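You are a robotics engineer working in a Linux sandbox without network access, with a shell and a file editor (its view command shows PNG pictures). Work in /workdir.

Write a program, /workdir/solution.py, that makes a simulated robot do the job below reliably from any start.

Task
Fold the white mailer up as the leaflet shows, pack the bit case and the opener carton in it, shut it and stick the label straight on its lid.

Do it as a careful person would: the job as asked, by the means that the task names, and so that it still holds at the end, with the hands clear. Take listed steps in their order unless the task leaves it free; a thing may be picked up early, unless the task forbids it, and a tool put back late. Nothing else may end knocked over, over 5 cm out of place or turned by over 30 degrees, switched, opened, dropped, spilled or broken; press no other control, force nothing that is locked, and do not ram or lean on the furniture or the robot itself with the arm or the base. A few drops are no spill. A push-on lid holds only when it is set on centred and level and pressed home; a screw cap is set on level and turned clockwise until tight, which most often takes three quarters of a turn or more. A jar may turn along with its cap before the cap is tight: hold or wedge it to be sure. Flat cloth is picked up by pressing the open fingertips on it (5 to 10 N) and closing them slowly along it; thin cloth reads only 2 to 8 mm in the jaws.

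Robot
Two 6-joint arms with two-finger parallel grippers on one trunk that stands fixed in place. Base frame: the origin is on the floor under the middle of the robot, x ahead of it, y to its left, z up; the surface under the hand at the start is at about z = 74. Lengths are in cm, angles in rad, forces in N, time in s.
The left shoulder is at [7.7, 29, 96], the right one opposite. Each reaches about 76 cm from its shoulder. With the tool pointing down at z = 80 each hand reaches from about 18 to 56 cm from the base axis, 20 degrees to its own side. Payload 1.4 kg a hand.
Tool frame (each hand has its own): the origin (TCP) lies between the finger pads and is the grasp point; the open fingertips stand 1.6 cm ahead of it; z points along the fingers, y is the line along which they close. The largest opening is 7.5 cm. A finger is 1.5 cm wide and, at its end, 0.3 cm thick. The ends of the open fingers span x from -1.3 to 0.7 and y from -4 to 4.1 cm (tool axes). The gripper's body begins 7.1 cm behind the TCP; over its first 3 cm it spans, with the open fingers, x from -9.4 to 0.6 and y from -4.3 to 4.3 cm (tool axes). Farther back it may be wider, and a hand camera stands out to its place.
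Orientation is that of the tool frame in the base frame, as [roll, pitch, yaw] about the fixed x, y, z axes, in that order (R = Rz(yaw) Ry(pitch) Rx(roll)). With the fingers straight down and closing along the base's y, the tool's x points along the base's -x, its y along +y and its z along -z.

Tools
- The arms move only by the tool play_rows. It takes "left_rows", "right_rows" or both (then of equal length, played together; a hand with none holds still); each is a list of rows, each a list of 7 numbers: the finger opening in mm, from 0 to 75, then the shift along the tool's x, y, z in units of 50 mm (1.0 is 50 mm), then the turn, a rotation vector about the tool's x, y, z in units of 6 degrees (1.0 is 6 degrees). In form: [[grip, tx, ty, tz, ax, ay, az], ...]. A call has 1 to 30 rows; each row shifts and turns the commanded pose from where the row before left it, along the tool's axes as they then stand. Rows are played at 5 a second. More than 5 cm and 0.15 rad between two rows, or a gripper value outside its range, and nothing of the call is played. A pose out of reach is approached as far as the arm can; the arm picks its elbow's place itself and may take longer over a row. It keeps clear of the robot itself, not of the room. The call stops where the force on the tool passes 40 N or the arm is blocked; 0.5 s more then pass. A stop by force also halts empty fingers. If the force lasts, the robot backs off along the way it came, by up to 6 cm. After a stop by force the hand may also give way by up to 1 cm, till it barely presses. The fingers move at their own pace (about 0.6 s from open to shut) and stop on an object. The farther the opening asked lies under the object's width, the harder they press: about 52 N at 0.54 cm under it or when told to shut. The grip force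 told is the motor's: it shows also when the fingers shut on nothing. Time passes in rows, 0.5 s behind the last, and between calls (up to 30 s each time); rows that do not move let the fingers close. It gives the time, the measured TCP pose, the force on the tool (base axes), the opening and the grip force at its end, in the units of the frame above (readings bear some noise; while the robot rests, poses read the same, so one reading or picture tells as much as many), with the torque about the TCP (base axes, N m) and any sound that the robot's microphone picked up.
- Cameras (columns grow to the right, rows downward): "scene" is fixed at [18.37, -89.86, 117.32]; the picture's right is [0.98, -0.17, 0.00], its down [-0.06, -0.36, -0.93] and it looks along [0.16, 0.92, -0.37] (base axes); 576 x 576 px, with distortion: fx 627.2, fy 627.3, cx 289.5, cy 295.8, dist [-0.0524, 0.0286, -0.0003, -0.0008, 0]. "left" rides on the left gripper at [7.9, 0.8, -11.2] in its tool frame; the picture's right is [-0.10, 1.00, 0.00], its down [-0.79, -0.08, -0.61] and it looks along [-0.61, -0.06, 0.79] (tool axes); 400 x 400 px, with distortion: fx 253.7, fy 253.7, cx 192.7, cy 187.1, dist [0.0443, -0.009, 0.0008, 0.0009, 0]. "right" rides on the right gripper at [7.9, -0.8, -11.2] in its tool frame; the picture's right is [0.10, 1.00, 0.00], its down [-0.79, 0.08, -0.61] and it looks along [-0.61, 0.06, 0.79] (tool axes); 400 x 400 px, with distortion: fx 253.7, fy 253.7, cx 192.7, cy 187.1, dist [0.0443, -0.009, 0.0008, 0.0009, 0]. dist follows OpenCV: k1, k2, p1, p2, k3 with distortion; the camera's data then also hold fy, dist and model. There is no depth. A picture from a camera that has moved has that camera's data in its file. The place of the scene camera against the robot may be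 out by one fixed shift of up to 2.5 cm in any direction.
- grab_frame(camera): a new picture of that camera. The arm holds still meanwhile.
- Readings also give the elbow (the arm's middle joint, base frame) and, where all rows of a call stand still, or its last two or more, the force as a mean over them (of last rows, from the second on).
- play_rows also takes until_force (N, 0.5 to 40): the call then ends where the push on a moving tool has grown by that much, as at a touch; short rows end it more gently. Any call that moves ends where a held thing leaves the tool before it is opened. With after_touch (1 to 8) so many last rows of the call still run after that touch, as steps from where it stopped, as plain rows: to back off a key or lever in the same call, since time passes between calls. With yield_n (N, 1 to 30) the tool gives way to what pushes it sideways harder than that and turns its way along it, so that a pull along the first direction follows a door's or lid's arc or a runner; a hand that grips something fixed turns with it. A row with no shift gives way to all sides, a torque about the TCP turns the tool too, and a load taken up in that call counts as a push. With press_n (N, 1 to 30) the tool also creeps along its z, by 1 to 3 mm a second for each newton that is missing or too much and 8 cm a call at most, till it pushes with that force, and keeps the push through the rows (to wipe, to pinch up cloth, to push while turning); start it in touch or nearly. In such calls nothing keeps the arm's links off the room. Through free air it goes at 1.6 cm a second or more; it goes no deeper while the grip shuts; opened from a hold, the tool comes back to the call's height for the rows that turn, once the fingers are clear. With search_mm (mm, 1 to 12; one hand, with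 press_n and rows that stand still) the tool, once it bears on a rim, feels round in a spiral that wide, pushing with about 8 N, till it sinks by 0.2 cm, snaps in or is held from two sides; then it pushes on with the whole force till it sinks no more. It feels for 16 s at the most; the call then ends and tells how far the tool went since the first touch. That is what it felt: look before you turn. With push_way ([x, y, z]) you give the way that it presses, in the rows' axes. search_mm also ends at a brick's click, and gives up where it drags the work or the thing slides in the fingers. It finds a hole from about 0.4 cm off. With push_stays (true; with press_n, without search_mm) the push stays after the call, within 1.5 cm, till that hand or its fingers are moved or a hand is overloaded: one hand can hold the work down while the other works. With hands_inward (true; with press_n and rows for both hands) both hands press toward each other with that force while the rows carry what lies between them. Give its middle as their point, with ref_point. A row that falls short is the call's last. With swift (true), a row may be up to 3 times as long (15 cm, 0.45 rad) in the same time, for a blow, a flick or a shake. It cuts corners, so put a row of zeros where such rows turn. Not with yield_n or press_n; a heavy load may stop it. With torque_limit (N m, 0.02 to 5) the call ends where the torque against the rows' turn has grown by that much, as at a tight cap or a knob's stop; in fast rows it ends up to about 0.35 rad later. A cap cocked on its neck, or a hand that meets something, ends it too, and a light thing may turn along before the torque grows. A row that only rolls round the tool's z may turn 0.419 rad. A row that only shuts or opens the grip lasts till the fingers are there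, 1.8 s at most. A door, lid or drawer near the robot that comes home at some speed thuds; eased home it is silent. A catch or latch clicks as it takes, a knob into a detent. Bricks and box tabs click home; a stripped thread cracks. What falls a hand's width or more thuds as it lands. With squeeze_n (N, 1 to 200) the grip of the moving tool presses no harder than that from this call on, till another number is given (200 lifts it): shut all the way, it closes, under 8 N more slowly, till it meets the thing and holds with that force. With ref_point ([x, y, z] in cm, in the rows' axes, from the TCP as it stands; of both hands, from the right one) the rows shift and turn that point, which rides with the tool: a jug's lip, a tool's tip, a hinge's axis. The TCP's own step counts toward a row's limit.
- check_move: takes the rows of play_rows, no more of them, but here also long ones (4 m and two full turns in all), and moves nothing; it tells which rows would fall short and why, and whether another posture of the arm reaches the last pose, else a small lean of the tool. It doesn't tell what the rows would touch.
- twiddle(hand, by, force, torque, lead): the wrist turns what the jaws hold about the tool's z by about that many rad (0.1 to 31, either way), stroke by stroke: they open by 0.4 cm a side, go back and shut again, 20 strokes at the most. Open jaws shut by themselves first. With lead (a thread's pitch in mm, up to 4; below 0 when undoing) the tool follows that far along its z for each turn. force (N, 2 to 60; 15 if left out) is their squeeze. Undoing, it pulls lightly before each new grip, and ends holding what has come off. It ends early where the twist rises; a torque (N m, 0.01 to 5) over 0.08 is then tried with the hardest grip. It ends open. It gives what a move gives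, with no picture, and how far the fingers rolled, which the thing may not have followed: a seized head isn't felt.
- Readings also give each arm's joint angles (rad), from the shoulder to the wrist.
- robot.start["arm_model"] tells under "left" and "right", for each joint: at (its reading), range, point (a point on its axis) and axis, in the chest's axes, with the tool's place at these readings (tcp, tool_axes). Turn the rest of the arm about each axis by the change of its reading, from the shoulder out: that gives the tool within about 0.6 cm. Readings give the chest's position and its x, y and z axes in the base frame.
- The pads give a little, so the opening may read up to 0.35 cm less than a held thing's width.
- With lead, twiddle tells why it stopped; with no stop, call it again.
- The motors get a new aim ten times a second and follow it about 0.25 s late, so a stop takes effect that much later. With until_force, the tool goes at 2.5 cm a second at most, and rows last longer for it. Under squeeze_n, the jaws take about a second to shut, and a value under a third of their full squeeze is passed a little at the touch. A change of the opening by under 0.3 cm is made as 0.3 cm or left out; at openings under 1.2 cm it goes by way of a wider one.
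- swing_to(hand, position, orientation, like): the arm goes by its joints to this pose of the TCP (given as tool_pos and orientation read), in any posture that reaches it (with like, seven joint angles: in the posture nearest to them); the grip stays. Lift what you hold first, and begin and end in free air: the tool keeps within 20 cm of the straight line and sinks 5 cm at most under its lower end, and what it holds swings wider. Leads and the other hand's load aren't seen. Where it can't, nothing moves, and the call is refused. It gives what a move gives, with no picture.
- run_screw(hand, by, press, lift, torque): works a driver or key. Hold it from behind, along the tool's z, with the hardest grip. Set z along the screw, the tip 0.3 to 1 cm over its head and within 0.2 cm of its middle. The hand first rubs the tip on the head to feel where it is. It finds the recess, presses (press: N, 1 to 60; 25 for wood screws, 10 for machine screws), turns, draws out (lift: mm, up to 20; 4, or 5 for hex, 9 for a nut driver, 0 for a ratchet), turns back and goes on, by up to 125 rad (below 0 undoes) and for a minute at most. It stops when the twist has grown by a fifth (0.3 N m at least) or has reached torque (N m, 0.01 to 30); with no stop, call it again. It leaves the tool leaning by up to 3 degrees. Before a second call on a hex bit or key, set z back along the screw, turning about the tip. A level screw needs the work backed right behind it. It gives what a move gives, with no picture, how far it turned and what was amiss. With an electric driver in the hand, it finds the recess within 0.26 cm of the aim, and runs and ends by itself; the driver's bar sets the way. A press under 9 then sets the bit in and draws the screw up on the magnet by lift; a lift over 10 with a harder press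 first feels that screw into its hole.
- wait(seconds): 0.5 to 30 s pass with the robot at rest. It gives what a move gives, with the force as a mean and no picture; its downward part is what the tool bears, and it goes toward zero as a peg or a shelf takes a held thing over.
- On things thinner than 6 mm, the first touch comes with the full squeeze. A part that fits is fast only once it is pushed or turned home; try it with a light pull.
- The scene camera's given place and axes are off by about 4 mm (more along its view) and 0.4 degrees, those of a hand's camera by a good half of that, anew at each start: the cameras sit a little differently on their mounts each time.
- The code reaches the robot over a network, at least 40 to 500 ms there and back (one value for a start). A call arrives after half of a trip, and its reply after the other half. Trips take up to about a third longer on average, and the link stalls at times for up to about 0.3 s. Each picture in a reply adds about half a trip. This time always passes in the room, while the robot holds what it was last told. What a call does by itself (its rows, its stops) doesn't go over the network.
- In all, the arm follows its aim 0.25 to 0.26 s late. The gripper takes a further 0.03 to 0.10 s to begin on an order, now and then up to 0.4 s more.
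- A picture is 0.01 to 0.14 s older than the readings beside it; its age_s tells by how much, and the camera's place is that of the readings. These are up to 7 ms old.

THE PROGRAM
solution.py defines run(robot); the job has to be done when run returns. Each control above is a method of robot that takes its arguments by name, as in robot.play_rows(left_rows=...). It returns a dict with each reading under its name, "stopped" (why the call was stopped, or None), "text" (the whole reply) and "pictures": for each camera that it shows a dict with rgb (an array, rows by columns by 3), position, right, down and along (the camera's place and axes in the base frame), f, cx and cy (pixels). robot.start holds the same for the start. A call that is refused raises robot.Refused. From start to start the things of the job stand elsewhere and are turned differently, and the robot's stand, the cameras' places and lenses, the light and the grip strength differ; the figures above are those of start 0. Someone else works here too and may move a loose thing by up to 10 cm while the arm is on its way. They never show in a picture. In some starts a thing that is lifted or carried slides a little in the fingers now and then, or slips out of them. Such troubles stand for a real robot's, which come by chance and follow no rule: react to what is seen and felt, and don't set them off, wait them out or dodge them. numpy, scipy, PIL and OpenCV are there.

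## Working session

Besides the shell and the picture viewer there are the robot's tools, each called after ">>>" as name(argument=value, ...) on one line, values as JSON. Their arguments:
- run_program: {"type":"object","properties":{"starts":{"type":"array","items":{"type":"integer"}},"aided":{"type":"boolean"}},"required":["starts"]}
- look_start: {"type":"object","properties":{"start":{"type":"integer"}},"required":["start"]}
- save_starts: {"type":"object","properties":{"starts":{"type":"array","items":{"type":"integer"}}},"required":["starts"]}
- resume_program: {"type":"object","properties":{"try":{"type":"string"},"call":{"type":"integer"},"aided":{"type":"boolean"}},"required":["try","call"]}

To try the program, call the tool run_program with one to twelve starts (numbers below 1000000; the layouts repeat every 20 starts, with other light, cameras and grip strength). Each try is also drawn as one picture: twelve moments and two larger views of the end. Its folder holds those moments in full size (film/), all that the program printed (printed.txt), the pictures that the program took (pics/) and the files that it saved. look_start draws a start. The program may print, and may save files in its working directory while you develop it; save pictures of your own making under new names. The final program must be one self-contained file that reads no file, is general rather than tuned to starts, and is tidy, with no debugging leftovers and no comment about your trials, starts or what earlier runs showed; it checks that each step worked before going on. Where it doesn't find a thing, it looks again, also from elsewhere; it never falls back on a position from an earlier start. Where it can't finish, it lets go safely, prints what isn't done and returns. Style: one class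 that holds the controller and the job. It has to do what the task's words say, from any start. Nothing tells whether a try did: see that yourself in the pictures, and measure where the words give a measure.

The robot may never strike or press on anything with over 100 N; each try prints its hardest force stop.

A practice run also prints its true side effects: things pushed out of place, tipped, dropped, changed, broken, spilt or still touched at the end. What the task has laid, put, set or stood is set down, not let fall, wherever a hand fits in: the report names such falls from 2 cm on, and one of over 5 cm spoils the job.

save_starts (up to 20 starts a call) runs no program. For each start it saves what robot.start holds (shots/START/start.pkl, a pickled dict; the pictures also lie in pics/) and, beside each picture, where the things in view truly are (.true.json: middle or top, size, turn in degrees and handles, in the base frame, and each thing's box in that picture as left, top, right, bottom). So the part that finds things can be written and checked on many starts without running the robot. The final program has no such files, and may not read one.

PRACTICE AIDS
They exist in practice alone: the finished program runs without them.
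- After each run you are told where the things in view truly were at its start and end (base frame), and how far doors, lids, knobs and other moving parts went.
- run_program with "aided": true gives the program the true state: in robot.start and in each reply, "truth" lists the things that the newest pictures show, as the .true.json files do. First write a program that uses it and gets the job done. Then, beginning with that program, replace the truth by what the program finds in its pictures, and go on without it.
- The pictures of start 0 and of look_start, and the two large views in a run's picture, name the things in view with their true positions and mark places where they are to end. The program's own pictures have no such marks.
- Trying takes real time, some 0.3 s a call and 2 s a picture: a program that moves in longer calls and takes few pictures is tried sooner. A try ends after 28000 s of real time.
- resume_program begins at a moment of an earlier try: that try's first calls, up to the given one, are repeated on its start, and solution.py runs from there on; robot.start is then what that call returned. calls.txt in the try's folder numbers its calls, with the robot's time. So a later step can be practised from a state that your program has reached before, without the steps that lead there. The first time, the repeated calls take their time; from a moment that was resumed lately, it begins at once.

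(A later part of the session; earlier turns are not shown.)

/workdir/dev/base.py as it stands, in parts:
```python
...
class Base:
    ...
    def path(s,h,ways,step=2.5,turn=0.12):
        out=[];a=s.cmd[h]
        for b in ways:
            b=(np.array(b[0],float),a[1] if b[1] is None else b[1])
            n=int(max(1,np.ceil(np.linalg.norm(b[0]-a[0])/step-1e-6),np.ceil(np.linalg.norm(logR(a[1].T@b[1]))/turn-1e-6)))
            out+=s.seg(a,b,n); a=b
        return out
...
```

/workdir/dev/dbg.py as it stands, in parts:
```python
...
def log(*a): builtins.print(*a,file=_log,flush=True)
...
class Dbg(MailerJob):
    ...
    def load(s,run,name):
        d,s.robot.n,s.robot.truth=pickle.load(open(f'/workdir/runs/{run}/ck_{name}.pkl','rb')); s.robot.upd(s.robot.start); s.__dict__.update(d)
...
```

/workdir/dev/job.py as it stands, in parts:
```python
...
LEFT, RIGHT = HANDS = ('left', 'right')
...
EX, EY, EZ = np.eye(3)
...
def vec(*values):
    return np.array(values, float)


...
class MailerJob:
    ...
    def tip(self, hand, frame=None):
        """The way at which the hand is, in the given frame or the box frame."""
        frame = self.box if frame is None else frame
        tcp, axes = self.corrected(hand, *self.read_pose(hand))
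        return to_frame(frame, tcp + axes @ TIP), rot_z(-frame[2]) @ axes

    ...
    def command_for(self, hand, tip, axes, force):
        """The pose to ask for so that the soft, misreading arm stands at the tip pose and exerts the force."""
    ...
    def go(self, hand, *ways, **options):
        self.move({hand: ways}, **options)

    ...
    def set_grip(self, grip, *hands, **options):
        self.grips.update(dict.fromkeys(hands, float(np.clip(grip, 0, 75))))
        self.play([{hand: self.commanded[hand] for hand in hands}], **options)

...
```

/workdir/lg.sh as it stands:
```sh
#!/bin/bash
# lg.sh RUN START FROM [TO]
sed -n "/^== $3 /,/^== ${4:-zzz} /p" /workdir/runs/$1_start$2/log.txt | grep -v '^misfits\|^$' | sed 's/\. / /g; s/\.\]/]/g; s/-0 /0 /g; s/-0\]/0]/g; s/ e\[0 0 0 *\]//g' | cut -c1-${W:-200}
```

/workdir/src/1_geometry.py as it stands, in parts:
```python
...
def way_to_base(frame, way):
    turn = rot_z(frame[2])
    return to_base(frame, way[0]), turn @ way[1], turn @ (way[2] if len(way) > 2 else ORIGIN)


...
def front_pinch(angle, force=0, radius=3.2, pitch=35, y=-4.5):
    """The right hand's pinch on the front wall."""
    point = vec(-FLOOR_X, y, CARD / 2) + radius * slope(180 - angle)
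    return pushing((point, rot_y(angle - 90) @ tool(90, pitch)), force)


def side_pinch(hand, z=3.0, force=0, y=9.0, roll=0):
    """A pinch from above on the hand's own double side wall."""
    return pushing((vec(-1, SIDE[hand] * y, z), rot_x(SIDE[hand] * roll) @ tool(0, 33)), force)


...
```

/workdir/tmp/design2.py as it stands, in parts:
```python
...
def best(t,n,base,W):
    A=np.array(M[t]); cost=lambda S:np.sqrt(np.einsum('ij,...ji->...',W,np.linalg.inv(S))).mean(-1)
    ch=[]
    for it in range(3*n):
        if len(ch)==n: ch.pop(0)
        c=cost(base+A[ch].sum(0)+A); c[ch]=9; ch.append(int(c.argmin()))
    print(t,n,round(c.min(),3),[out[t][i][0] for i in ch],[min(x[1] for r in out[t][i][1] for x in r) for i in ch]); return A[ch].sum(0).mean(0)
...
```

```bash
cd /workdir && for s in 7 9 10 13 17; do echo "--- $s"; awk '/^== left /{p=1} p{print} /!!!! FAIL/{if(p) exit}' runs/111_start$s/log.txt | sed 's/\. / /g; s/\.\]/]/g; s/-0 /0 /g; s/-0\]/0]/g' | sed -n '/raise_flap/,$p' | cut -c1-190 | tail -n +5; done
```

```text
--- 7
224 [370] raise_flap:1433 L[-1.5 20.7 1.2] e[0 0.6 -0.6] F[3 5 -3] o0.0 | Ltop 7 Linner 6
227 LOOK raise_flap:1435 [40.1 2.8 8 ] Rfe-30 w0.01 216/239 ERR [-0.1 0 0.2] Lfe+6
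228 [374] raise_flap:1438 L[-1.5 13.9 8.5] e[0 0.6 -0.2] F[-3 3 -1] o0.0 | Louter 22 Ltop 68 Linner 13 box[ 0.1  0  -0.2]
229 [376] roll_flap:1443 L[-0.4 15.3 8.1] e[0 0 0.1] F[-3 3 0] o6.47 | Louter 10 Ltop 49 Linner 3
230 [378] roll_flap:1444 L[-0.4 7.6 5.9] e[-0.1 0.3 -0.1] F[0 0 3] o6.47 | Lfe 83 Lbe 84 Ltop 125 Linner 10
231 [380] roll_flap:1449 L[-0.6 7.1 5.4] e[0.4 0.2 0.4] F[3 0 1] o5.96 | Lfe 87 Lbe 87 Ltop 133
232 [381] roll_flap:1449 L[-0.8 7.1 4.4] e[0.2 0 0.4] F[-2 3 1] o5.07 | Lfe 89 Louter 6 Ltop 140
233 [382] roll_flap:1449 L[-0.8 7.3 3.7] e[0.2 -0.2 0.4] F[-1 3 1] o4.59 | Lbe 90 Louter 3 Ltop 144
234 [384] roll_flap:1449 L[-0.8 7.6 3.1] e[0.2 -0.3 0.5] F[-1 3 2] o3.77 | Lfe 92 Lbe 92 Louter 1 Ltop 148
235 [385] roll_flap:1449 L[-0.7 8.2 2.8] e[0.3 -0.1 0.4] F[1 0 3] o3.0 | Lfe 96 Lbe 95 Ltop 150 Linner 8
236 [386] roll_flap:1450 L[-0.7 8.5 2.9] e[0.3 -0.1 0.5] F[-3 6 13] o0.33 | Lfe 92 Lbe 92 Louter -4 Ltop 146 Linner 16 box[ 0.1  0  -0.2]t1
237 [388] roll_flap:1451 L[-0.7 8.6 2.8] e[0.3 -0.4 0.4] F[-1 0 2] o0.22 | Louter -1 Ltop 144
238 [389] roll_flap:1454 L[-0.7 8.6 2.8] e[0.3 -0.4 0.4] F[0 0 4] o0.26 | Ltop 146
239 [391] roll_flap:1455 L[-0.8 8.5 1.8] e[0.2 -0.5 0.4] F[-2 0 20] o0.33 | Lfe 95 Lbe 94
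240 [392] roll_flap:1456 L[-0.5 8.5 2.2] e[0.5 -0.5 0.3] F[-1 -2 -1] o0.33 
241 [394] roll_flap:1457 L[-0.5 8.2 2.2] e[0.5 -0.8 0.4] F[0 -1 0] o1.18 | Linner 12
242 [395] roll_flap:1460 L[-0.5 8.5 3 ] e[0.5 -0.5 0.4] F[1 -1 -2] o1.22 | Lfe 89 Lbe 85 Ltop 141 Linner 10
243 [396] roll_flap:1454 L[-0.4 8.8 3 ] e[0.6 -0.2 0.4] F[0 0 0] o0.22 | Lbe 82 Louter 2 Ltop 85 Linner 4
244 [398] roll_flap:1455 L[-0.8 9 2.1] e[0.2 0 0.1] F[-4 2 26] o0.22 | Lfe 91
245 [400] roll_flap:1456 L[-0.3 8.8 2.8] e[0.7 -0.2 0.6] F[-5 3 9] o0.22 
246 [401] roll_flap:1457 L[-0.8 8.9 2.4] e[0.2 -0.1 0.3] F[-1 1 2] o1.26 | Lfe 84
247 [402] roll_flap:1460 L[-1 9.1 2.8] e[0 0.1 0.2] F[1 -1 0] o1.26 | Lfe 82
248 [403] roll_flap:1454 L[-1.1 8.9 2.8] e[-0.1 -0.1 0.2] F[-2 0 1] o0.22 | Lfe 90 box[0.1 0.2 0.3]
249 [405] roll_flap:1455 L[-1.7 9.2 1.7] e[-0.7 0.2 -0.5] F[-5 2 30] o0.22 
250 [407] roll_flap:1456 L[-0.9 8.9 2.4] e[0.1 -0.1 0.7] F[-5 0 17] o0.22 | front 92
251 [408] roll_flap:1457 L[-1.1 9.1 2 ] e[-0.1 0.1 0.3] F[-2 1 2] o1.22 | Lfe 83
252 [409] roll_flap:1460 L[-1 9 2.7] e[0 0 0.1] F[0 1 -2] o1.22 
253 [410] roll_flap:1461 L[-1.1 9 2.7] e[-0.1 0 0.1] F[1 -1 -2] o3.51 | Lfe 79
254 [412] roll_flap:1462 L[-1 9 10.4] e[0 0 -0.1] F[1 -2 -2] o3.51 
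255 [415] fold_side:1479 L[-0.9 21.1 15 ] e[0.1 0.1 0 ] F[-2 0 -1] o7.51 
258 LOOK fold_side:1480 [40.2 3.1 8.3] Louter4 w0.03 229/270 ERR [0 0.1 0 ] Lfe+10 Lbe+7 Ltop-4 Linner+94
!!!! FAIL fold the left side the left side wall does not lock ['fold_side:1481']
--- 9
219 [326] raise_flap:1433 L[-1.2 20.9 1.2] e[0.3 0.8 -0.6] F[4 7 -3] o0.0 | Louter 4
222 LOOK raise_flap:1435 [40.7 2.6 9.2] Rfe-29 w0.01 234/260 ERR [0 -0.1 0.4] Lfe+5 Lbe+4
223 [330] raise_flap:1438 L[-1.4 13.7 8.5] e[0.1 0.4 -0.2] F[-1 4 1] o0.0 | Lfe 84 Louter 40 Ltop 30 Linner 30 box[0   0.1 -0.4]
224 [331] roll_flap:1443 L[-0.4 15.3 8.2] e[0 -0.1 0.1] F[-1 -1 3] o6.46 | Lfe 87 Louter 61 Ltop 20 Linner 20
225 [334] roll_flap:1444 L[-0.3 7.4 6.2] e[0.1 0.1 0.3] F[-2 3 4] o6.46 | Lfe 90 Lbe 90 Louter 90 Ltop 59 Linner 31
226 [335] roll_flap:1449 L[-0.7 6.6 5.5] e[0.3 -0.3 0.4] F[-1 1 3] o5.98 | Ltop 63 Linner 38
227 [336] roll_flap:1449 L[-0.6 6.7 4.5] e[0.4 -0.5 0.5] F[-1 3 3] o5.08 | Ltop 65 Linner 55
228 [337] roll_flap:1449 L[-0.6 6.9 3.7] e[0.4 -0.6 0.4] F[-2 2 2] o4.49 | Ltop 67 Linner 66
229 [338] roll_flap:1449 L[-0.6 7.4 2.9] e[0.4 -0.5 0.3] F[-2 4 3] o3.8 | back 82 Linner 80
230 [339] roll_flap:1449 L[-0.7 7.9 2.7] e[0.3 -0.4 0.2] F[1 -2 1] o2.85 | Linner 92
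231 [340] roll_flap:1450 L[-0.7 8.6 2.6] e[0.3 0 0.2] F[-2 9 2] o0.97 | Ltop 66 Linner 114
232 [342] roll_flap:1451 L[-0.8 8.8 2.7] e[0.2 -0.2 0.3] F[-1 1 0] o0.85 | Ltop 60 Linner 119
233 [343] roll_flap:1454 L[-0.8 8.8 2.7] e[0.2 -0.2 0.3] F[3 -2 0] o0.87 
234 [344] roll_flap:1455 L[-0.7 8.9 1.6] e[0.3 -0.1 0.2] F[-2 2 19] o0.9 
235 [346] roll_flap:1456 L[-0.6 8.9 1.7] e[0.4 -0.1 0.2] F[1 -1 0] o0.87 
236 [347] roll_flap:1457 L[-0.6 8.8 1.8] e[0.4 -0.2 0.2] F[2 -3 -2] o1.2 | Linner 116
237 [348] roll_flap:1460 L[-0.9 8.8 2.5] e[0.1 -0.2 -0.1] F[0 -1 -3] o1.2 
238 [349] roll_flap:1454 L[-0.9 8.9 2.5] e[0.1 -0.1 -0.1] F[0 0 -1] o0.85 | Linner 119
239 [350] roll_flap:1455 L[-1.2 9.1 1.9] e[-0.2 0.1 -0.1] F[-6 1 26] o0.85 
240 [352] roll_flap:1456 L[-0.9 9 2.3] e[0.1 0 0.4] F[-9 4 15] o0.85 
241 [353] roll_flap:1457 L[-0.9 8.8 2.1] e[0.1 -0.2 0.2] F[0 1 1] o1.24 | Linner 116
242 [355] roll_flap:1460 L[-0.9 8.9 2.6] e[0.1 -0.1 0 ] F[2 -3 -4] o0.94 | Linner 119
243 [356] roll_flap:1454 L[-0.9 8.9 2.6] e[0.1 -0.1 0 ] F[2 -3 0] o0.85 
244 [358] roll_flap:1455 L[-1.3 9.2 1.8] e[-0.3 0.2 -0.4] F[-5 3 29] o0.85 
245 [360] roll_flap:1456 L[-0.8 9 2.4] e[0.2 0 0.6] F[-8 4 14] o0.85 
246 [360] roll_flap:1457 L[-0.9 8.8 2.1] e[0.1 -0.2 0.4] F[-1 1 2] o1.15 | Linner 116
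247 [361] roll_flap:1460 L[-0.9 8.8 2.6] e[0.1 -0.2 0 ] F[1 -1 -4] o1.15 
248 [362] roll_flap:1461 L[-0.9 8.8 2.7] e[0.1 -0.2 0.1] F[0 -3 -1] o3.47 | Ltop 56 Linner 106
249 [364] roll_flap:1462 L[-1.1 8.9 10.6] e[-0.1 -0.1 0.1] F[0 -1 -2] o3.47 | Lfe 86 Lbe 83 Louter 52 Ltop 37 Linner 71
250 [367] fold_side:1479 L[-0.9 21.1 14.9] e[0.1 0.1 -0.1] F[0 -1 -1] o7.47 
253 LOOK fold_side:1480 [40.8 3 9.4] Louter71 w0.04 246/268 ERR [0.2 0.3 0.2] Lbe+6 Louter+19 Ltop+44 Linner+27
!!!! FAIL fold the left side the left side wall does not lock ['fold_side:1481']
--- 10
190 [344] raise_flap:1433 L[-1.3 20.6 1.3] e[0.2 0.5 -0.5] F[3 6 -3] o0.0 | Ltop 8 Linner 8
193 LOOK raise_flap:1435 [41 2.8 7.5] front91 Ltop10 Rfe-25 w0.01 248/271 ERR [-0.1 -0.1 0.1] 
194 [349] raise_flap:1438 L[-1.4 13.4 8.7] e[0.1 0.1 0 ] F[2 1 -3] o0.0 | Lfe 87 Louter 60 Ltop 10 box[ 0.1  0.1 -0.1]
195 [350] roll_flap:1443 L[-0.5 15.4 8.1] e[-0.1 0 0 ] F[-3 1 1] o6.47 | Louter 71 Ltop 7 Linner 4
196 [353] roll_flap:1444 L[-0.1 7.4 6.2] e[0.2 0.1 0.2] F[-2 3 4] o6.47 | Lfe 90 Lbe 90 Louter 90 Ltop 63 Linner 26
197 [355] roll_flap:1449 L[-0.6 6.6 5.4] e[0.4 -0.3 0.4] F[-1 2 4] o5.97 | Ltop 67 Linner 33
198 [356] roll_flap:1449 L[-0.6 6.9 4.3] e[0.4 -0.2 0.3] F[-2 1 0] o4.9 | back 82 Ltop 72 Linner 51
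199 [358] roll_flap:1449 L[-0.6 7 3.6] e[0.4 -0.5 0.4] F[-2 2 2] o4.61 | Ltop 75 Linner 57
200 [359] roll_flap:1449 L[-0.6 7.6 2.9] e[0.4 -0.3 0.3] F[-1 1 3] o3.92 | Ltop 79 Linner 69
201 [360] roll_flap:1449 L[-0.6 8.1 2.7] e[0.4 -0.2 0.2] F[-1 1 1] o3.04 | Ltop 83 Linner 75
202 [362] roll_flap:1450 L[-0.6 8.8 2.7] e[0.4 0.2 0.3] F[0 3 4] o0.99 | Ltop 68 Linner 112
203 [364] roll_flap:1451 L[-0.6 8.8 2.7] e[0.4 -0.2 0.3] F[-3 3 2] o0.84 | Ltop 62 Linner 117
204 [366] roll_flap:1454 L[-0.5 8.9 2.7] e[0.5 -0.1 0.3] F[-1 1 3] o0.87 
205 [367] roll_flap:1455 L[-0.6 8.9 1.5] e[0.4 -0.1 0.1] F[-2 2 17] o0.9 | Ltop 70 Linner 110
206 [369] roll_flap:1456 L[-0.5 8.9 1.8] e[0.5 -0.1 0.2] F[1 -1 1] o0.9 
207 [370] roll_flap:1457 L[-0.6 8.8 1.7] e[0.4 -0.2 0.2] F[0 -1 0] o1.22 | Linner 108
208 [372] roll_flap:1460 L[-0.9 8.9 2.6] e[0.1 -0.1 0 ] F[1 -2 -4] o1.22 | box[ 0.1  0.1 -0.1]t1
209 [373] roll_flap:1454 L[-0.9 9 2.5] e[0.1 0 -0.1] F[0 0 0] o0.87 | Linner 111
210 [375] roll_flap:1455 L[-1.3 9.2 1.8] e[-0.3 0.2 -0.2] F[-6 3 27] o0.87 
211 [376] roll_flap:1456 L[-0.9 9.1 2.2] e[0.1 0.1 0.5] F[-9 4 19] o0.87 | Linner 110
212 [379] roll_flap:1457 L[-0.9 9 2.4] e[0.1 0 0.7] F[0 0 -1] o1.16 
213 [380] roll_flap:1460 L[-0.9 8.9 2.6] e[0.1 -0.1 0 ] F[1 0 -3] o1.19 | Linner 108
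214 [382] roll_flap:1454 L[-0.9 9 2.6] e[0.1 0 0 ] F[0 0 0] o0.87 | Linner 111
215 [384] roll_flap:1455 L[-1.5 9.3 1.7] e[-0.5 0.3 -0.5] F[-4 3 28] o0.87 
216 [386] roll_flap:1456 L[-0.9 9 2.3] e[0.1 0 0.6] F[-11 6 21] o0.87 
217 [388] roll_flap:1457 L[-0.9 9 2.5] e[0.1 0 0.8] F[-1 1 0] o1.16 | Linner 109
218 [389] roll_flap:1460 L[-0.9 8.9 2.5] e[0.1 -0.1 -0.1] F[-1 -1 -2] o1.19 
219 [390] roll_flap:1461 L[-0.9 8.7 2.7] e[0.1 -0.3 0.1] F[-1 0 -1] o3.48 | Louter 88 Ltop 65 Linner 95
220 [392] roll_flap:1462 L[-1.1 8.9 10.3] e[-0.1 -0.1 -0.2] F[1 -1 -2] o3.48 | Lfe 86 Lbe 85 Louter 52 Ltop 45 Linner 67
221 [395] fold_side:1479 L[-0.9 21.2 15.1] e[0.1 0.2 0.1] F[-3 0 -1] o7.48 
224 LOOK fold_side:1480 [41 3 7.6] Louter50 Ltop64 Linner94 w0.04 240/276 ERR [-0.1 0 0.1] Lbe+4 Ltop+20 Linner+27
!!!! FAIL fold the left side the left side wall does not lock ['fold_side:1481']
--- 13
240 [342] raise_flap:1433 L[-1.3 20.8 1.3] e[0.2 0.7 -0.5] F[3 8 -2] o0.0 | Ltop 9 Linner 9
243 LOOK raise_flap:1435 [39.9 2.7 8.7] Louter3 Ltop10 Linner8 Rfe-32 w0.01 229/244 ERR [-0.1 -0.1 0.5] Rbe-4
244 [345] raise_flap:1438 L[-1.3 13.4 8.7] e[0.2 0.1 0 ] F[3 0 -2] o0.0 | Lfe 87 Louter 60 Linner 7 box[ 0.1  0  -0.5]
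245 [347] roll_flap:1443 L[-0.7 15.3 8.2] e[-0.3 -0.1 0.2] F[-4 0 1] o6.5 | Louter 71 Ltop 7 Linner 5
246 [349] roll_flap:1444 L[-0.2 7.5 6.2] e[0.1 0.2 0.2] F[-2 3 2] o6.5 | Lfe 90 Lbe 91 Louter 90 Ltop 59 Linner 32
247 [350] roll_flap:1449 L[-0.7 6.6 5.5] e[0.3 -0.3 0.4] F[-1 4 3] o6.0 | Ltop 63 Linner 38
248 [352] roll_flap:1449 L[-0.7 6.8 4.4] e[0.3 -0.3 0.4] F[-2 3 3] o5.1 | Linner 57
249 [352] roll_flap:1449 L[-0.7 7.1 3.6] e[0.3 -0.4 0.4] F[0 3 2] o4.64 | Ltop 68 Linner 66
250 [354] roll_flap:1449 L[-0.7 7.7 3 ] e[0.3 -0.2 0.4] F[-2 3 4] o3.65 | back 82 Ltop 75 Linner 75
251 [355] roll_flap:1449 L[-0.7 8.2 2.7] e[0.3 -0.1 0.3] F[-1 1 -1] o2.99 | Ltop 77 Linner 83
252 [356] roll_flap:1450 L[-0.8 8.8 2.7] e[0.2 0.2 0.3] F[-4 6 7] o0.99 | Ltop 68 Linner 112
253 [357] roll_flap:1451 L[-0.7 8.9 2.7] e[0.3 -0.1 0.3] F[-2 3 3] o0.84 | Ltop 62 Linner 118
254 [359] roll_flap:1454 L[-0.7 8.9 2.7] e[0.3 -0.1 0.3] F[-1 2 0] o0.87 
255 [361] roll_flap:1455 L[-0.6 9 1.8] e[0.4 0 0.4] F[-4 2 22] o0.9 | Ltop 73 Linner 108
256 [362] roll_flap:1456 L[-0.6 8.9 2.1] e[0.4 -0.1 0.3] F[-1 1 0] o0.9 
257 [363] roll_flap:1457 L[-0.8 8.9 2 ] e[0.2 -0.1 0.2] F[0 0 0] o1.19 
258 [364] roll_flap:1460 L[-1 9 2.6] e[0 0 0] F[0 -1 -3] o1.19 | Ltop 71
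259 [365] roll_flap:1454 L[-1 9 2.6] e[0 0 0] F[1 -1 0] o0.87 | Linner 110
260 [366] roll_flap:1455 L[-1.3 9.2 1.8] e[-0.3 0.2 -0.2] F[-7 2 27] o0.87 
261 [368] roll_flap:1456 L[-1 9 2.4] e[0 0 0.5] F[-8 -1 13] o0.87 | Linner 108
262 [369] roll_flap:1457 L[-0.9 8.9 2.2] e[0.1 -0.1 0.4] F[-3 2 1] o1.19 | Ltop 68
263 [370] roll_flap:1460 L[-1 8.9 2.7] e[0 -0.1 0.1] F[1 -1 -4] o1.19 | Linner 110
264 [371] roll_flap:1454 L[-1.1 8.9 2.7] e[-0.1 -0.1 0.1] F[-1 1 0] o0.87 | Linner 112
265 [372] roll_flap:1455 L[-1.6 9.4 1.8] e[-0.6 0.4 -0.4] F[-5 2 31] o0.87 
266 [374] roll_flap:1456 L[-1 9.1 2.4] e[0 0.1 0.6] F[-10 1 20] o0.87 
267 [376] roll_flap:1457 L[-0.9 9 2.2] e[0.1 0 0.4] F[-1 -2 4] o1.16 | Linner 110
268 [376] roll_flap:1460 L[-1 8.9 2.6] e[0 -0.1 0 ] F[1 -1 -4] o1.16 
269 [378] roll_flap:1461 L[-0.9 8.9 2.7] e[0.1 -0.1 0.1] F[1 -2 -2] o3.48 | Louter 89 Ltop 62 Linner 100
270 [379] roll_flap:1462 L[-0.9 9 10.6] e[0.1 0 0.1] F[-1 1 -2] o3.48 | Lfe 87 Lbe 85 Louter 51 Ltop 40 Linner 66
271 [382] fold_side:1479 L[-1 21.1 14.9] e[0 0.1 -0.1] F[1 -1 -1] o7.48 
274 LOOK fold_side:1480 [40 3 8.7] Louter70 w0.03 232/257 ERR [0.1 0.1 0.5] Lbe+4 Louter+19 Ltop+41 Linner+32
!!!! FAIL fold the left side the left side wall does not lock ['fold_side:1481']
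--- 17
221 [336] raise_flap:1433 L[-1.2 20.9 1.2] e[0.3 0.8 -0.6] F[4 9 -2] o0.0 | Ltop 7 Linner 7
224 LOOK raise_flap:1435 [40.4 2.7 8.6] Louter2 Ltop9 Rfe-29 Rbe-33 w0.02 228/247 ERR [-0.2 0 0.1] Lbe+4 Rbe+5
225 [340] raise_flap:1438 L[-1.3 13.5 8.7] e[0.2 0.2 0 ] F[-3 3 0] o0.0 | Lfe 86 Louter 54 Ltop 20 Linner 11 box[ 0.2 0  -0.1]
226 [342] roll_flap:1443 L[-0.3 15.3 8.2] e[0.1 0 0.1] F[-3 1 -1] o6.5 | Lbe 83 Louter 65 Ltop 16 Linner 8
227 [344] roll_flap:1444 L[0 7.4 6.3] e[0.3 0.1 0.3] F[0 2 3] o6.5 | Lfe 90 Lbe 90 Louter 90 Ltop 61 Linner 27
228 [346] roll_flap:1449 L[-0.5 6.6 5.5] e[0.5 -0.3 0.5] F[-1 3 4] o5.98 | Ltop 64 Linner 36
229 [347] roll_flap:1449 L[-0.5 6.7 4.5] e[0.5 -0.4 0.5] F[-1 3 3] o5.1 | Ltop 69 Linner 49
230 [348] roll_flap:1449 L[-0.5 7 3.8] e[0.5 -0.5 0.5] F[-2 4 3] o4.6 | back 82 Ltop 71 Linner 60
231 [349] roll_flap:1449 L[-0.5 7.5 3.1] e[0.5 -0.4 0.5] F[0 0 3] o3.81 | Ltop 72 Linner 75
232 [350] roll_flap:1449 L[-0.6 8 2.7] e[0.4 -0.3 0.3] F[0 0 0] o3.13 | Linner 85
233 [351] roll_flap:1450 L[-0.6 8.7 2.7] e[0.4 0.1 0.3] F[2 6 6] o0.97 | Ltop 66 Linner 114
234 [353] roll_flap:1451 L[-0.6 8.8 2.7] e[0.4 -0.2 0.3] F[0 -1 1] o0.82 | Ltop 60 Linner 119
235 [354] roll_flap:1454 L[-0.6 8.8 2.7] e[0.4 -0.2 0.3] F[-2 3 1] o0.87 
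236 [356] roll_flap:1455 L[-0.5 8.9 1.6] e[0.5 -0.1 0.2] F[-3 1 20] o0.9 | Ltop 62 Linner 118
237 [357] roll_flap:1456 L[-0.4 8.8 1.8] e[0.6 -0.2 0.2] F[0 2 0] o0.89 
238 [358] roll_flap:1457 L[-0.4 8.7 1.8] e[0.6 -0.3 0.2] F[0 1 0] o1.2 | Linner 114
239 [359] roll_flap:1460 L[-0.7 8.8 2.6] e[0.3 -0.2 0 ] F[1 0 -4] o1.2 
240 [360] roll_flap:1454 L[-0.7 8.9 2.7] e[0.3 -0.1 0.1] F[3 -4 0] o0.84 | Linner 117
241 [362] roll_flap:1455 L[-1.1 9.1 1.9] e[-0.1 0.1 -0.1] F[-4 1 27] o0.85 
242 [363] roll_flap:1456 L[-0.7 9 2.5] e[0.3 0 0.5] F[-6 3 11] o0.84 
243 [365] roll_flap:1457 L[-0.7 8.8 2.3] e[0.3 -0.2 0.4] F[0 -1 3] o1.24 | Linner 113
244 [366] roll_flap:1460 L[-0.8 8.8 2.7] e[0.2 -0.2 0.1] F[1 -3 -2] o1.24 
245 [368] roll_flap:1454 L[-0.8 8.9 2.7] e[0.2 -0.1 0.1] F[2 -1 0] o0.85 | Linner 116
246 [369] roll_flap:1455 L[-1.4 9.3 1.8] e[-0.4 0.3 -0.4] F[-6 5 32] o0.85 | Ltop 64
247 [371] roll_flap:1456 L[-0.7 9 2.5] e[0.3 0 0.7] F[-5 2 19] o0.85 
248 [373] roll_flap:1457 L[-0.8 8.9 2 ] e[0.2 -0.1 0.2] F[0 0 2] o0.94 
249 [374] roll_flap:1460 L[-0.8 8.7 2.6] e[0.2 -0.3 0 ] F[1 0 -3] o1.17 | Linner 114
250 [375] roll_flap:1461 L[-0.8 8.7 2.7] e[0.2 -0.3 0.1] F[3 -2 -1] o3.48 | Louter 89 Ltop 58 Linner 102
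251 [377] roll_flap:1462 L[-1 8.7 10.4] e[0 -0.3 -0.1] F[1 1 -3] o3.46 | Lfe 86 Lbe 81 Louter 52 Ltop 39 Linner 69
252 [380] fold_side:1479 L[-0.8 21 15.1] e[0.2 0 0.1] F[3 -2 -1] o7.47 
255 LOOK fold_side:1480 [40.5 2.8 8.4] Louter52 Ltop71 Rbe-42 w0.03 215/269 ERR [-0.1 0 -0.1] Lbe+8 Ltop+31 Linner+27 Rbe-5
!!!! FAIL fold the left side the left side wall does not lock ['fold_side:1481']
```

```bash
cd /workdir && ls runs | tail -22; ./lg.sh 105 1 left right 2>/dev/null | sed -n '/raise_flap/,$p' | tail -n +5 | cut -c1-190
```

```text
102_start19
102_start8
103_start1
103_start19
103_start2
103_start8
104_start1
104_start2
104_start5
104_start8
105_start5
106_start5
107_start5
108_start5
109_start1
110_start1
111_start10
111_start13
111_start14
111_start17
111_start7
111_start9
```

```bash
cd /workdir && grep -l "Linner" runs/*/log.txt | tr '\n' ' '; for r in $(grep -l "roll_flap" runs/{09,10}*/log.txt); do echo "--- $r"; grep "roll_flap" $r | sed 's/\. / /g; s/\.\]/]/g; s/-0 /0 /g; s/-0\]/0]/g' | awk 'NR>=7' | head -12 | cut -c1-170; done | head -120
```

```text
runs/006_start0/log.txt runs/009_start11/log.txt runs/014_start11/log.txt runs/030_start11/log.txt runs/031_start11/log.txt runs/032_start11/log.txt runs/033_start11/log.txt runs/034_start11/log.txt runs/035_start11/log.txt runs/039_start11/log.txt runs/040_start11/log.txt runs/045_start11/log.txt runs/046_start11/log.txt runs/047_start11/log.txt runs/048_start11/log.txt runs/049_start11/log.txt runs/050_start11/log.txt runs/051_start11/log.txt runs/053_start11/log.txt runs/054_start11/log.txt runs/055_start11/log.txt runs/067_start11/log.txt runs/068_start11/log.txt runs/069_start11/log.txt runs/070_start11/log.txt runs/071_start11/log.txt runs/072_start11/log.txt runs/078_start11/log.txt runs/079_start11/log.txt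 runs/080_start11/log.txt runs/081_start11/log.txt runs/082_start11/log.txt runs/102_start19/log.txt runs/103_start1/log.txt runs/103_start19/log.txt runs/104_start1/log.txt runs/104_start8/log.txt runs/111_start10/log.txt runs/111_start13/log.txt runs/111_start17/log.txt runs/111_start7/log.txt runs/111_start9/log.txt --- runs/102_start19/log.txt
193 [310] roll_flap:1241 L[-0.5 8 2.7] e[0.5 -0.3 0.3] F[0 -1 0] o3.13 | Ltop 86 Linner 70
194 [311] roll_flap:1242 L[-0.6 8.7 2.7] e[0.4 0.1 0.3] F[-2 3 4] o0.95 | Ltop 68 Linner 112
195 [313] roll_flap:1243 L[-0.5 8.8 2.8] e[0.5 -0.2 0.4] F[-2 2 2] o0.85 | Ltop 62 Linner 117
196 [315] roll_flap:1244 L[-0.6 8.7 2.8] e[0.4 -0.3 0.4] F[1 -1 3] o0.86 
197 [317] roll_flap:1245 L[-0.6 8.9 1.7] e[0.4 -0.1 0.3] F[-4 0 21] o0.94 | Ltop 80 Linner 100 heard: click, click
198 [318] roll_flap:1246 L[-0.9 9.1 2.4] e[0.1 0.1 0 ] F[0 1 -3] o3.53 
199 [319] roll_flap:1247 L[-1 9.1 10.4] e[0 0.1 -0.1] F[2 -2 -2] o3.53 
236 [389] roll_flap:1235 R[-0.6 -15.4 8.1] e[-0.2 -0.1 0 ] F[-3 -2 0] o6.5 | Router 66 Rtop 15
237 [391] roll_flap:1236 R[-0.3 -7.5 6.1] e[0 -0.2 0.2] F[-1 -2 2] o6.5 | Rfe 90 Rbe 90 Router 90 Rtop 75 Rinner 10
238 [392] roll_flap:1241 R[-0.8 -6.8 5.4] e[0.2 0.1 0.3] F[-2 -6 2] o5.99 | Rtop 87
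239 [394] roll_flap:1241 R[-0.8 -6.7 4.4] e[0.2 0.4 0.5] F[-3 -5 3] o5.09 | Rtop 91 Rinner 24
240 [395] roll_flap:1241 R[-0.7 -6.9 3.8] e[0.3 0.6 0.5] F[-2 -3 3] o4.61 | Rinner 36
--- runs/103_start1/log.txt
231 [344] roll_flap:1244 L[-0.5 8.2 2.7] e[0.5 -0.1 0.2] F[3 -2 1] o2.88 | Ltop 79 Linner 80
232 [345] roll_flap:1245 L[-0.6 8.7 2.7] e[0.4 0.1 0.3] F[0 5 6] o0.98 | Ltop 67 Linner 113
233 [347] roll_flap:1246 L[-0.6 8.7 2.7] e[0.4 -0.3 0.3] F[-2 2 0] o0.83 | Ltop 61 Linner 118
234 [348] roll_flap:1247 L[-0.5 8.8 2.7] e[0.5 -0.2 0.3] F[0 -1 4] o0.86 
235 [350] roll_flap:1248 L[-0.4 9 1.6] e[0.6 0 0.2] F[-4 0 19] o0.91 | Ltop 80 Linner 100
236 [350] roll_flap:1249 L[-0.9 9.3 1.2] e[0 0 0] F[-3 3 1] o2.83  !! stopped in row 2 (left hand): the force on the tool passed its limit at 46 N (the readings are from 
    self.roll_flap(hand)
  File "/workdir/dev/job.py", line 1249, in roll_flap
--- runs/103_start19/log.txt
193 [315] roll_flap:1244 L[-0.5 7.9 2.7] e[0.5 -0.4 0.3] F[2 -3 0] o2.99 | Ltop 83 Linner 76
194 [316] roll_flap:1245 L[-0.5 8.5 2.8] e[0.5 -0.1 0.4] F[0 4 7] o0.95 | Ltop 66 Linner 114
195 [318] roll_flap:1246 L[-0.5 8.8 2.8] e[0.5 -0.2 0.4] F[-3 3 2] o0.85 | Ltop 61 Linner 118
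196 [318] roll_flap:1247 L[-0.5 8.7 2.8] e[0.5 -0.3 0.4] F[-1 1 0] o0.86 
197 [320] roll_flap:1248 L[-0.5 8.8 1.8] e[0.5 -0.2 0.4] F[-4 0 23] o0.94 | Ltop 81 Linner 99 heard: click, click
198 [321] roll_flap:1249 L[-0.9 9.1 2.4] e[0.1 0.1 0 ] F[0 0 -2] o3.53 
199 [323] roll_flap:1250 L[-1 9.1 10.4] e[0 0.1 -0.1] F[1 0 -3] o3.53 
236 [392] roll_flap:1238 R[-0.6 -15.3 8.1] e[-0.2 0 0 ] F[-1 -2 0] o6.48 | Rbe 85 Router 67 Rtop 15
237 [394] roll_flap:1239 R[-0.4 -7.6 6.1] e[0 -0.3 0.1] F[-2 -5 2] o6.48 | Rfe 90 Rbe 90 Router 90 Rtop 76 Rinner 10
238 [396] roll_flap:1244 R[-0.8 -6.8 5.4] e[0.2 0.1 0.4] F[-2 -6 3] o5.98 | Rtop 85
239 [397] roll_flap:1244 R[-0.8 -6.6 4.4] e[0.2 0.5 0.5] F[-2 -4 2] o5.08 | Rtop 89 Rinner 26
240 [398] roll_flap:1244 R[-0.7 -6.8 3.8] e[0.3 0.7 0.5] F[-2 -5 4] o4.57 | Rinner 38
--- runs/104_start1/log.txt
234 [335] roll_flap:1406 L[-0.7 7.9 2.7] e[0.3 -0.4 0.2] F[-1 2 2] o2.85 | Linner 78
235 [336] roll_flap:1407 L[-0.7 8.6 2.7] e[0.3 0 0.3] F[-4 8 4] o0.98 | Ltop 69 Linner 111
236 [338] roll_flap:1408 L[-0.6 8.7 2.8] e[0.4 -0.3 0.4] F[-1 1 2] o0.85 | Ltop 63 Linner 117
237 [339] roll_flap:1411 L[-0.6 8.7 2.8] e[0.4 -0.3 0.4] F[1 -1 1] o0.88 
238 [341] roll_flap:1412 L[-0.6 8.8 1.7] e[0.4 -0.2 0.3] F[-4 2 22] o0.91 | Ltop 81 Linner 100 heard: click, click
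239 [342] roll_flap:1413 L[-0.4 8.7 1.9] e[0.6 -0.3 0.3] F[2 -2 0] o0.91 
240 [343] roll_flap:1414 L[-0.8 8.7 1.8] e[0.2 -0.3 0.1] F[1 -2 -3] o1.22 
241 [344] roll_flap:1418 L[-0.8 8.8 1.8] e[0.2 -0.2 0.1] F[1 -1 -1] o3.5 
242 [346] roll_flap:1419 L[-1 9 10.3] e[0 0 -0.2] F[0 0 -3] o3.5 
279 [412] roll_flap:1400 R[-0.5 -15.5 8.2] e[-0.1 -0.1 0.1] F[-3 -4 1] o6.5 | Rfe 86 Router 58 Rtop 24 Rinner 7
280 [415] roll_flap:1401 R[-0.4 -7.7 6.1] e[0 -0.4 0.2] F[-2 -5 2] o6.5 | Rfe 90 Rbe 90 Router 90 Rtop 75 Rinner 11
281 [416] roll_flap:1406 R[-0.8 -6.9 5.4] e[0.2 0 0.4] F[-2 -6 1] o5.98 | Rtop 84 Rinner 13
--- runs/104_start8/log.txt
228 [442] roll_flap:1406 L[-0.5 8 2.7] e[0.5 -0.3 0.2] F[0 -1 1] o3.1 | Ltop 87 Linner 69
229 [444] roll_flap:1407 L[-0.7 8.6 2.6] e[0.3 0 0.2] F[0 6 3] o0.97 | Ltop 76 Linner 104
230 [446] roll_flap:1408 L[-0.6 8.8 2.7] e[0.4 -0.2 0.3] F[0 3 -1] o0.86 | Ltop 72 Linner 109
231 [447] roll_flap:1411 L[-0.6 8.8 2.7] e[0.4 -0.2 0.3] F[-1 2 2] o0.89 
232 [449] roll_flap:1412 L[-0.5 8.9 1.5] e[0.5 -0.1 0.1] F[-1 0 16] o0.92 | Ltop 81 Linner 100 heard: click, click
233 [451] roll_flap:1413 L[-0.4 8.8 1.7] e[0.6 -0.2 0.2] F[0 1 1] o0.92 
234 [453] roll_flap:1414 L[-0.8 8.9 1.6] e[0.2 -0.1 0.1] F[1 -2 -2] o1.22 
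235 [454] roll_flap:1418 L[-0.9 8.9 1.6] e[0.1 -0.1 0.1] F[0 0 -1] o3.51 
236 [456] roll_flap:1419 L[-0.9 9 10.4] e[0.1 0 -0.1] F[0 0 -2] o3.51 
273 [541] roll_flap:1400 R[-0.5 -15.3 8.2] e[-0.1 0 0.2] F[-2 -2 1] o6.48 | Router 63 Rtop 19 Rinner 5
274 [544] roll_flap:1401 R[-0.2 -7.5 6.2] e[0.1 -0.2 0.2] F[-2 -4 3] o6.48 | Rfe 90 Rbe 90 Router 90 Rtop 73 Rinner 10
275 [545] roll_flap:1406 R[-0.8 -6.7 5.5] e[0.2 0.2 0.5] F[-2 -4 2] o5.97 | Rtop 86
```

```bash
cd /workdir && cat > dev/exp_seat.py <<'E'
import sys; sys.path.insert(0,'/workdir/dev')
from dbg import *
CALLS={9:232,10:203,13:253,17:234}
def which(robot):
    p=vec(*robot.start['left_tool_pos']); best=None
    for n,c in CALLS.items():
        t=[x for x in pickle.load(open(f'/workdir/runs/111_start{n}/trace.pkl','rb')) if x['n']==c][0]
        d=np.linalg.norm(vec(*t['reading']['left_tool_pos'])-p)
        if best is None or d<best[0]: best=d,n,t
    return best[1:]
def setup(robot,cls=Dbg):
    n,t=which(robot); j=cls(robot); j.load(f'111_start{n}','left'); j.robot.n=t['n']; j.box=t['box']; j.reading=robot.start; j.stage='left'
    for h,w in ((LEFT,side_pinch(LEFT,2.4)),(RIGHT,front_pinch(90,15))):
        j.aims[h]=way_to_base(j.box,w); j.commanded[h]=j.command_for(h,*j.aims[h]); j.grips[h]=0.
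    j.clicks=0; return j
E
cat > solution.py <<'E'
import sys; sys.path.insert(0,'/workdir/dev')
from exp_seat import *
def run(robot):
    j=setup(robot); h=LEFT
    for squeeze,lateral,force in ((19,0,22),(23,0,27),(16,8,20),(20,10,25)):
        log('TRY',squeeze,lateral,force)
        j.set_grip(0,h,squeeze_n=squeeze)
        p,R,_=side_pinch(h,2.4)
        try:
            j.go(h,(p,R,vec(0,lateral,-force)),step=0.3)
            j.go(h,(p-0.5*EZ,R,vec(0,lateral,-force)),step=0.15)
            j.go(h,(p-1.0*EZ,R,vec(0,lateral,-force)),step=0.15)
        except RuntimeError as e: log('stop',e)
        j.go(h,side_pinch(h,j.tip(h)[0][2]))
        if j.clicks>=2: break
        j.set_grip(12,h,squeeze_n=200)
        j.go(h,side_pinch(h,2.6),step=0.5)
E
grep -n "roll_flap" runs/111_start9/calls.txt | head -2; sed -n '230,235p' runs/111_start9/calls.txt | cut -c1-150
```

```text
230 339.2 s play_rows
231 340.5 s play_rows
232 342.3 s play_rows
233 343.1 s play_rows
234 344.5 s play_rows
235 345.7 s play_rows
```

>>> resume_program(try="111_start9", call=232, aided=true)

```text
start 9: the program crashed; ended at 369 s after 19 calls; force stops 2, the hardest at 42 N; side effects: swap box front is still touched; swap box left side is still touched; swap box left inner is still touched; picture: runs/112_start9/film.png
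truly, at the start (base frame, cm): white mailer middle [33.1, -10.9, 74.1], turned -72.0 degrees; bit case middle [36.1, 20.3, 74.9], turned 162.0 degrees; white mailer inside top [33.5, -10.7, 74.3], turned -72.0 degrees; opener carton middle [46.6, 31.9, 74.9], turned 83.0 degrees; label middle [41.4, -47.6, 81.5], turned -55.0 degrees; white mailer left inner wall middle [27.1, 7.6, 74.1], turned to 0.0 degrees (shut 90.0, open 0.0); white mailer left wall top middle [28.1, 4.3, 74.1], turned to 0.0 degrees (shut 90.0, open 0.0); white mailer left outer wall middle [29.2, 1.0, 74.1], turned to -0.0 degrees (shut 90.0, open 0.0); white mailer right outer wall middle [37.1, -22.7, 74.1], turned to -0.0 degrees (shut 90.0, open 0.0); white mailer right back ear middle [44.7, -19.0, 74.1], turned to 0.0 degrees (shut 90.0, open 0.0); white mailer right wall top middle [38.2, -26.0, 74.1], turned to 0.0 degrees (shut 90.0, open 0.0); white mailer left front ear middle [21.6, -2.7, 74.1], turned to -0.0 degrees (shut 90.0, open 0.0); white mailer back wall middle [41.3, -8.2, 74.1], turned to -0.0 degrees (shut 90.0, open 0.0); white mailer right front ear middle [28.7, -24.3, 74.1], turned to -0.0 degrees (shut 90.0, open 0.0); white mailer front wall middle [25.1, -13.5, 74.1], turned to 0.0 degrees (shut 90.0, open 0.0); white mailer left back ear middle [37.6, 2.6, 74.1], turned to 0.0 degrees (shut 90.0, open 0.0)
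truly, at the end (base frame, cm): white mailer middle [40.5, 2.9, 74.2], turned -80.0 degrees; bit case middle [34.4, 34.8, 74.9], turned 180.0 degrees; white mailer inside top [40.9, 3.0, 74.3], turned -80.0 degrees; opener carton middle [40.2, 43.9, 74.9], turned 0.0 degrees; label middle [41.4, -47.6, 81.5], turned -55.0 degrees; white mailer left front ear middle [36.0, 11.3, 77.2], turned to 89.7 degrees (shut 90.0, open 0.0); white mailer left outer wall middle [38.9, 12.1, 77.3], turned to 90.2 degrees (shut 90.0, open 0.0); white mailer left inner wall middle [39.0, 11.5, 77.6], turned to 115.6 degrees (shut 90.0, open 0.0); white mailer left wall top middle [39.0, 11.8, 80.6], turned to 64.2 degrees (shut 90.0, open 0.0); white mailer front wall middle [35.1, 2.0, 77.3], turned to 89.6 degrees (shut 90.0, open 0.0); white mailer left back ear middle [42.4, 12.4, 77.5], turned to 89.8 degrees (shut 90.0, open 0.0); white mailer right front ear middle [35.9, -9.1, 77.2], turned to -28.3 degrees (shut 90.0, open 0.0); white mailer right outer wall middle [42.6, -9.4, 74.2], turned to 0.4 degrees (shut 90.0, open 0.0); white mailer back wall middle [46.2, 3.9, 77.3], turned to 82.0 degrees (shut 90.0, open 0.0); white mailer right wall top middle [43.1, -12.8, 74.2], turned to 0.2 degrees (shut 90.0, open 0.0); white mailer left lid wing middle [47.3, 14.7, 85.1], turned to 11.5 degrees (shut 90.0, open 0.0)
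truly, parts that move: white mailer left inner wall turns from 90 (shut) to 0 (open) degrees: 0 at the start, 0 to 119.3 on the way, 115.6 at the end; white mailer left wall top turns from 90 (shut) to 0 (open) degrees: 0 at the start, 0 to 68.5 on the way, 64.2 at the end; white mailer left outer wall turns from 90 (shut) to 0 (open) degrees: -0 at the start, -0 to 90.4 on the way, 90.2 at the end; white mailer right outer wall turns from 90 (shut) to 0 (open) degrees: -0 at the start, -0 to 1.4 on the way, 0.4 at the end; white mailer right back ear turns from 90 (shut) to 0 (open) degrees: 0 at the start, -75.1 to 0.1 on the way, -38.4 at the end; white mailer right wall top turns from 90 (shut) to 0 (open) degrees: 0 at the start, 0 to 0.2 on the way, 0.2 at the end; white mailer left front ear turns from 90 (shut) to 0 (open) degrees: -0 at the start, -68.1 to 137.9 on the way, 89.7 at the end; white mailer back wall turns from 90 (shut) to 0 (open) degrees: -0 at the start, -0 to 161.8 on the way, 82 at the end
Traceback (most recent call last):
  File "solution.py", line 14, in run
    j.go(h,side_pinch(h,j.tip(h)[0][2]))
    ~~~~^^^^^^^^^^^^^^^^^^^^^^^^^^^^^^^^
  File "/workdir/dev/job.py", line 934, in go
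    self.move({hand: ways}, **options)
    ~~~~~~~~~^^^^^^^^^^^^^^^^^^^^^^^^^
  File "/workdir/dev/job.py", line 927, in move
    self.expect(not stop, f'a move was stopped ({stop})')
    ~~~~~~~~~~~^^^^^^^^^^^^^^^^^^^^^^^^^^^^^^^^^^^^^^^^^^
  File "/workdir/dev/job.py", line 822, in expect
    raise RuntimeError(complaint)
RuntimeError: a move was stopped (stopped in row 5 (left hand): the force on the tool passed its limit at 42 N (the readings are from after the stop); the commanded pose is now the measured one)
```

>>> resume_program(try="111_start13", call=253, aided=true)

```text
start 13: the program ran to its end; ended at 373 s after 12 calls; force stops 1, the hardest at 40 N; side effects: swap box front is still touched; swap box left side is still touched; swap box left inner is still touched; picture: runs/113_start13/film.png
truly, at the start (base frame, cm): white mailer middle [29.1, -16.5, 74.1], turned -91.0 degrees; bit case middle [28.8, 18.5, 74.9], turned -10.0 degrees; white mailer inside top [29.5, -16.5, 74.3], turned -91.0 degrees; opener carton middle [45.7, 14.4, 74.9], turned 13.0 degrees; label middle [41.2, -51.6, 81.5], turned -70.0 degrees; white mailer left inner wall middle [29.3, 2.9, 74.1], turned to 0.0 degrees (shut 90.0, open 0.0); white mailer left wall top middle [29.3, -0.5, 74.1], turned to 0.0 degrees (shut 90.0, open 0.0); white mailer left outer wall middle [29.2, -4.0, 74.1], turned to -0.0 degrees (shut 90.0, open 0.0); white mailer left front ear middle [20.8, -5.0, 74.1], turned to -0.0 degrees (shut 90.0, open 0.0); white mailer left back ear middle [37.6, -5.2, 74.1], turned to 0.0 degrees (shut 90.0, open 0.0); white mailer right outer wall middle [28.9, -29.0, 74.1], turned to -0.0 degrees (shut 90.0, open 0.0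); white mailer right back ear middle [37.3, -28.0, 74.1], turned to 0.0 degrees (shut 90.0, open 0.0); white mailer right wall top middle [28.9, -32.5, 74.1], turned to 0.0 degrees (shut 90.0, open 0.0); white mailer back wall middle [37.6, -16.6, 74.1], turned to -0.0 degrees (shut 90.0, open 0.0); white mailer right front ear middle [20.5, -27.8, 74.1], turned to -0.0 degrees (shut 90.0, open 0.0); white mailer front wall middle [20.6, -16.4, 74.1], turned to 0.0 degrees (shut 90.0, open 0.0)
truly, at the end (base frame, cm): white mailer middle [40.1, 3.0, 74.2], turned -82.0 degrees; bit case middle [41.3, 34.9, 74.9], turned -1.0 degrees; white mailer inside top [40.5, 3.0, 74.3], turned -82.0 degrees; opener carton middle [40.9, 44.0, 74.9], turned 0.0 degrees; label middle [41.2, -51.6, 81.5], turned -70.0 degrees; white mailer left front ear middle [35.9, 11.5, 77.2], turned to 89.7 degrees (shut 90.0, open 0.0); white mailer left inner wall middle [38.9, 11.5, 77.5], turned to 100.6 degrees (shut 90.0, open 0.0); white mailer left outer wall middle [38.9, 12.2, 77.3], turned to 90.2 degrees (shut 90.0, open 0.0); white mailer left wall top middle [38.9, 11.8, 80.5], turned to 79.8 degrees (shut 90.0, open 0.0); white mailer left back ear middle [42.3, 12.3, 77.4], turned to 89.7 degrees (shut 90.0, open 0.0); white mailer front wall middle [34.8, 2.2, 77.3], turned to 90.2 degrees (shut 90.0, open 0.0); white mailer right front ear middle [35.0, -8.9, 77.2], turned to -30.6 degrees (shut 90.0, open 0.0); white mailer right outer wall middle [41.8, -9.4, 74.2], turned to 0.1 degrees (shut 90.0, open 0.0); white mailer back wall middle [45.8, 3.7, 77.3], turned to 82.7 degrees (shut 90.0, open 0.0); white mailer right wall top middle [42.2, -12.9, 74.2], turned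 to 0.2 degrees (shut 90.0, open 0.0); white mailer left lid wing middle [47.2, 14.5, 85.1], turned to 10.8 degrees (shut 90.0, open 0.0)
truly, parts that move: white mailer left inner wall turns from 90 (shut) to 0 (open) degrees: 0 at the start, 0 to 117.8 on the way, 100.6 at the end; white mailer left wall top turns from 90 (shut) to 0 (open) degrees: 0 at the start, 0 to 79.8 on the way, 79.8 at the end; white mailer left outer wall turns from 90 (shut) to 0 (open) degrees: -0 at the start, -0.1 to 90.4 on the way, 90.2 at the end; white mailer left front ear turns from 90 (shut) to 0 (open) degrees: -0 at the start, -71.2 to 142.1 on the way, 89.7 at the end; white mailer left back ear turns from 90 (shut) to 0 (open) degrees: 0 at the start, -73.8 to 147.7 on the way, 89.7 at the end; white mailer right outer wall turns from 90 (shut) to 0 (open) degrees: -0 at the start, -0 to 1.3 on the way, 0.1 at the end; white mailer right back ear turns from 90 (shut) to 0 (open) degrees: 0 at the start, -73.8 to 0 on the way, -36.1 at the end; white mailer right wall top turns from 90 (shut) to 0 (open) degrees: 0 at the start, 0 to 0.2 on the way, 0.2 at the end
```

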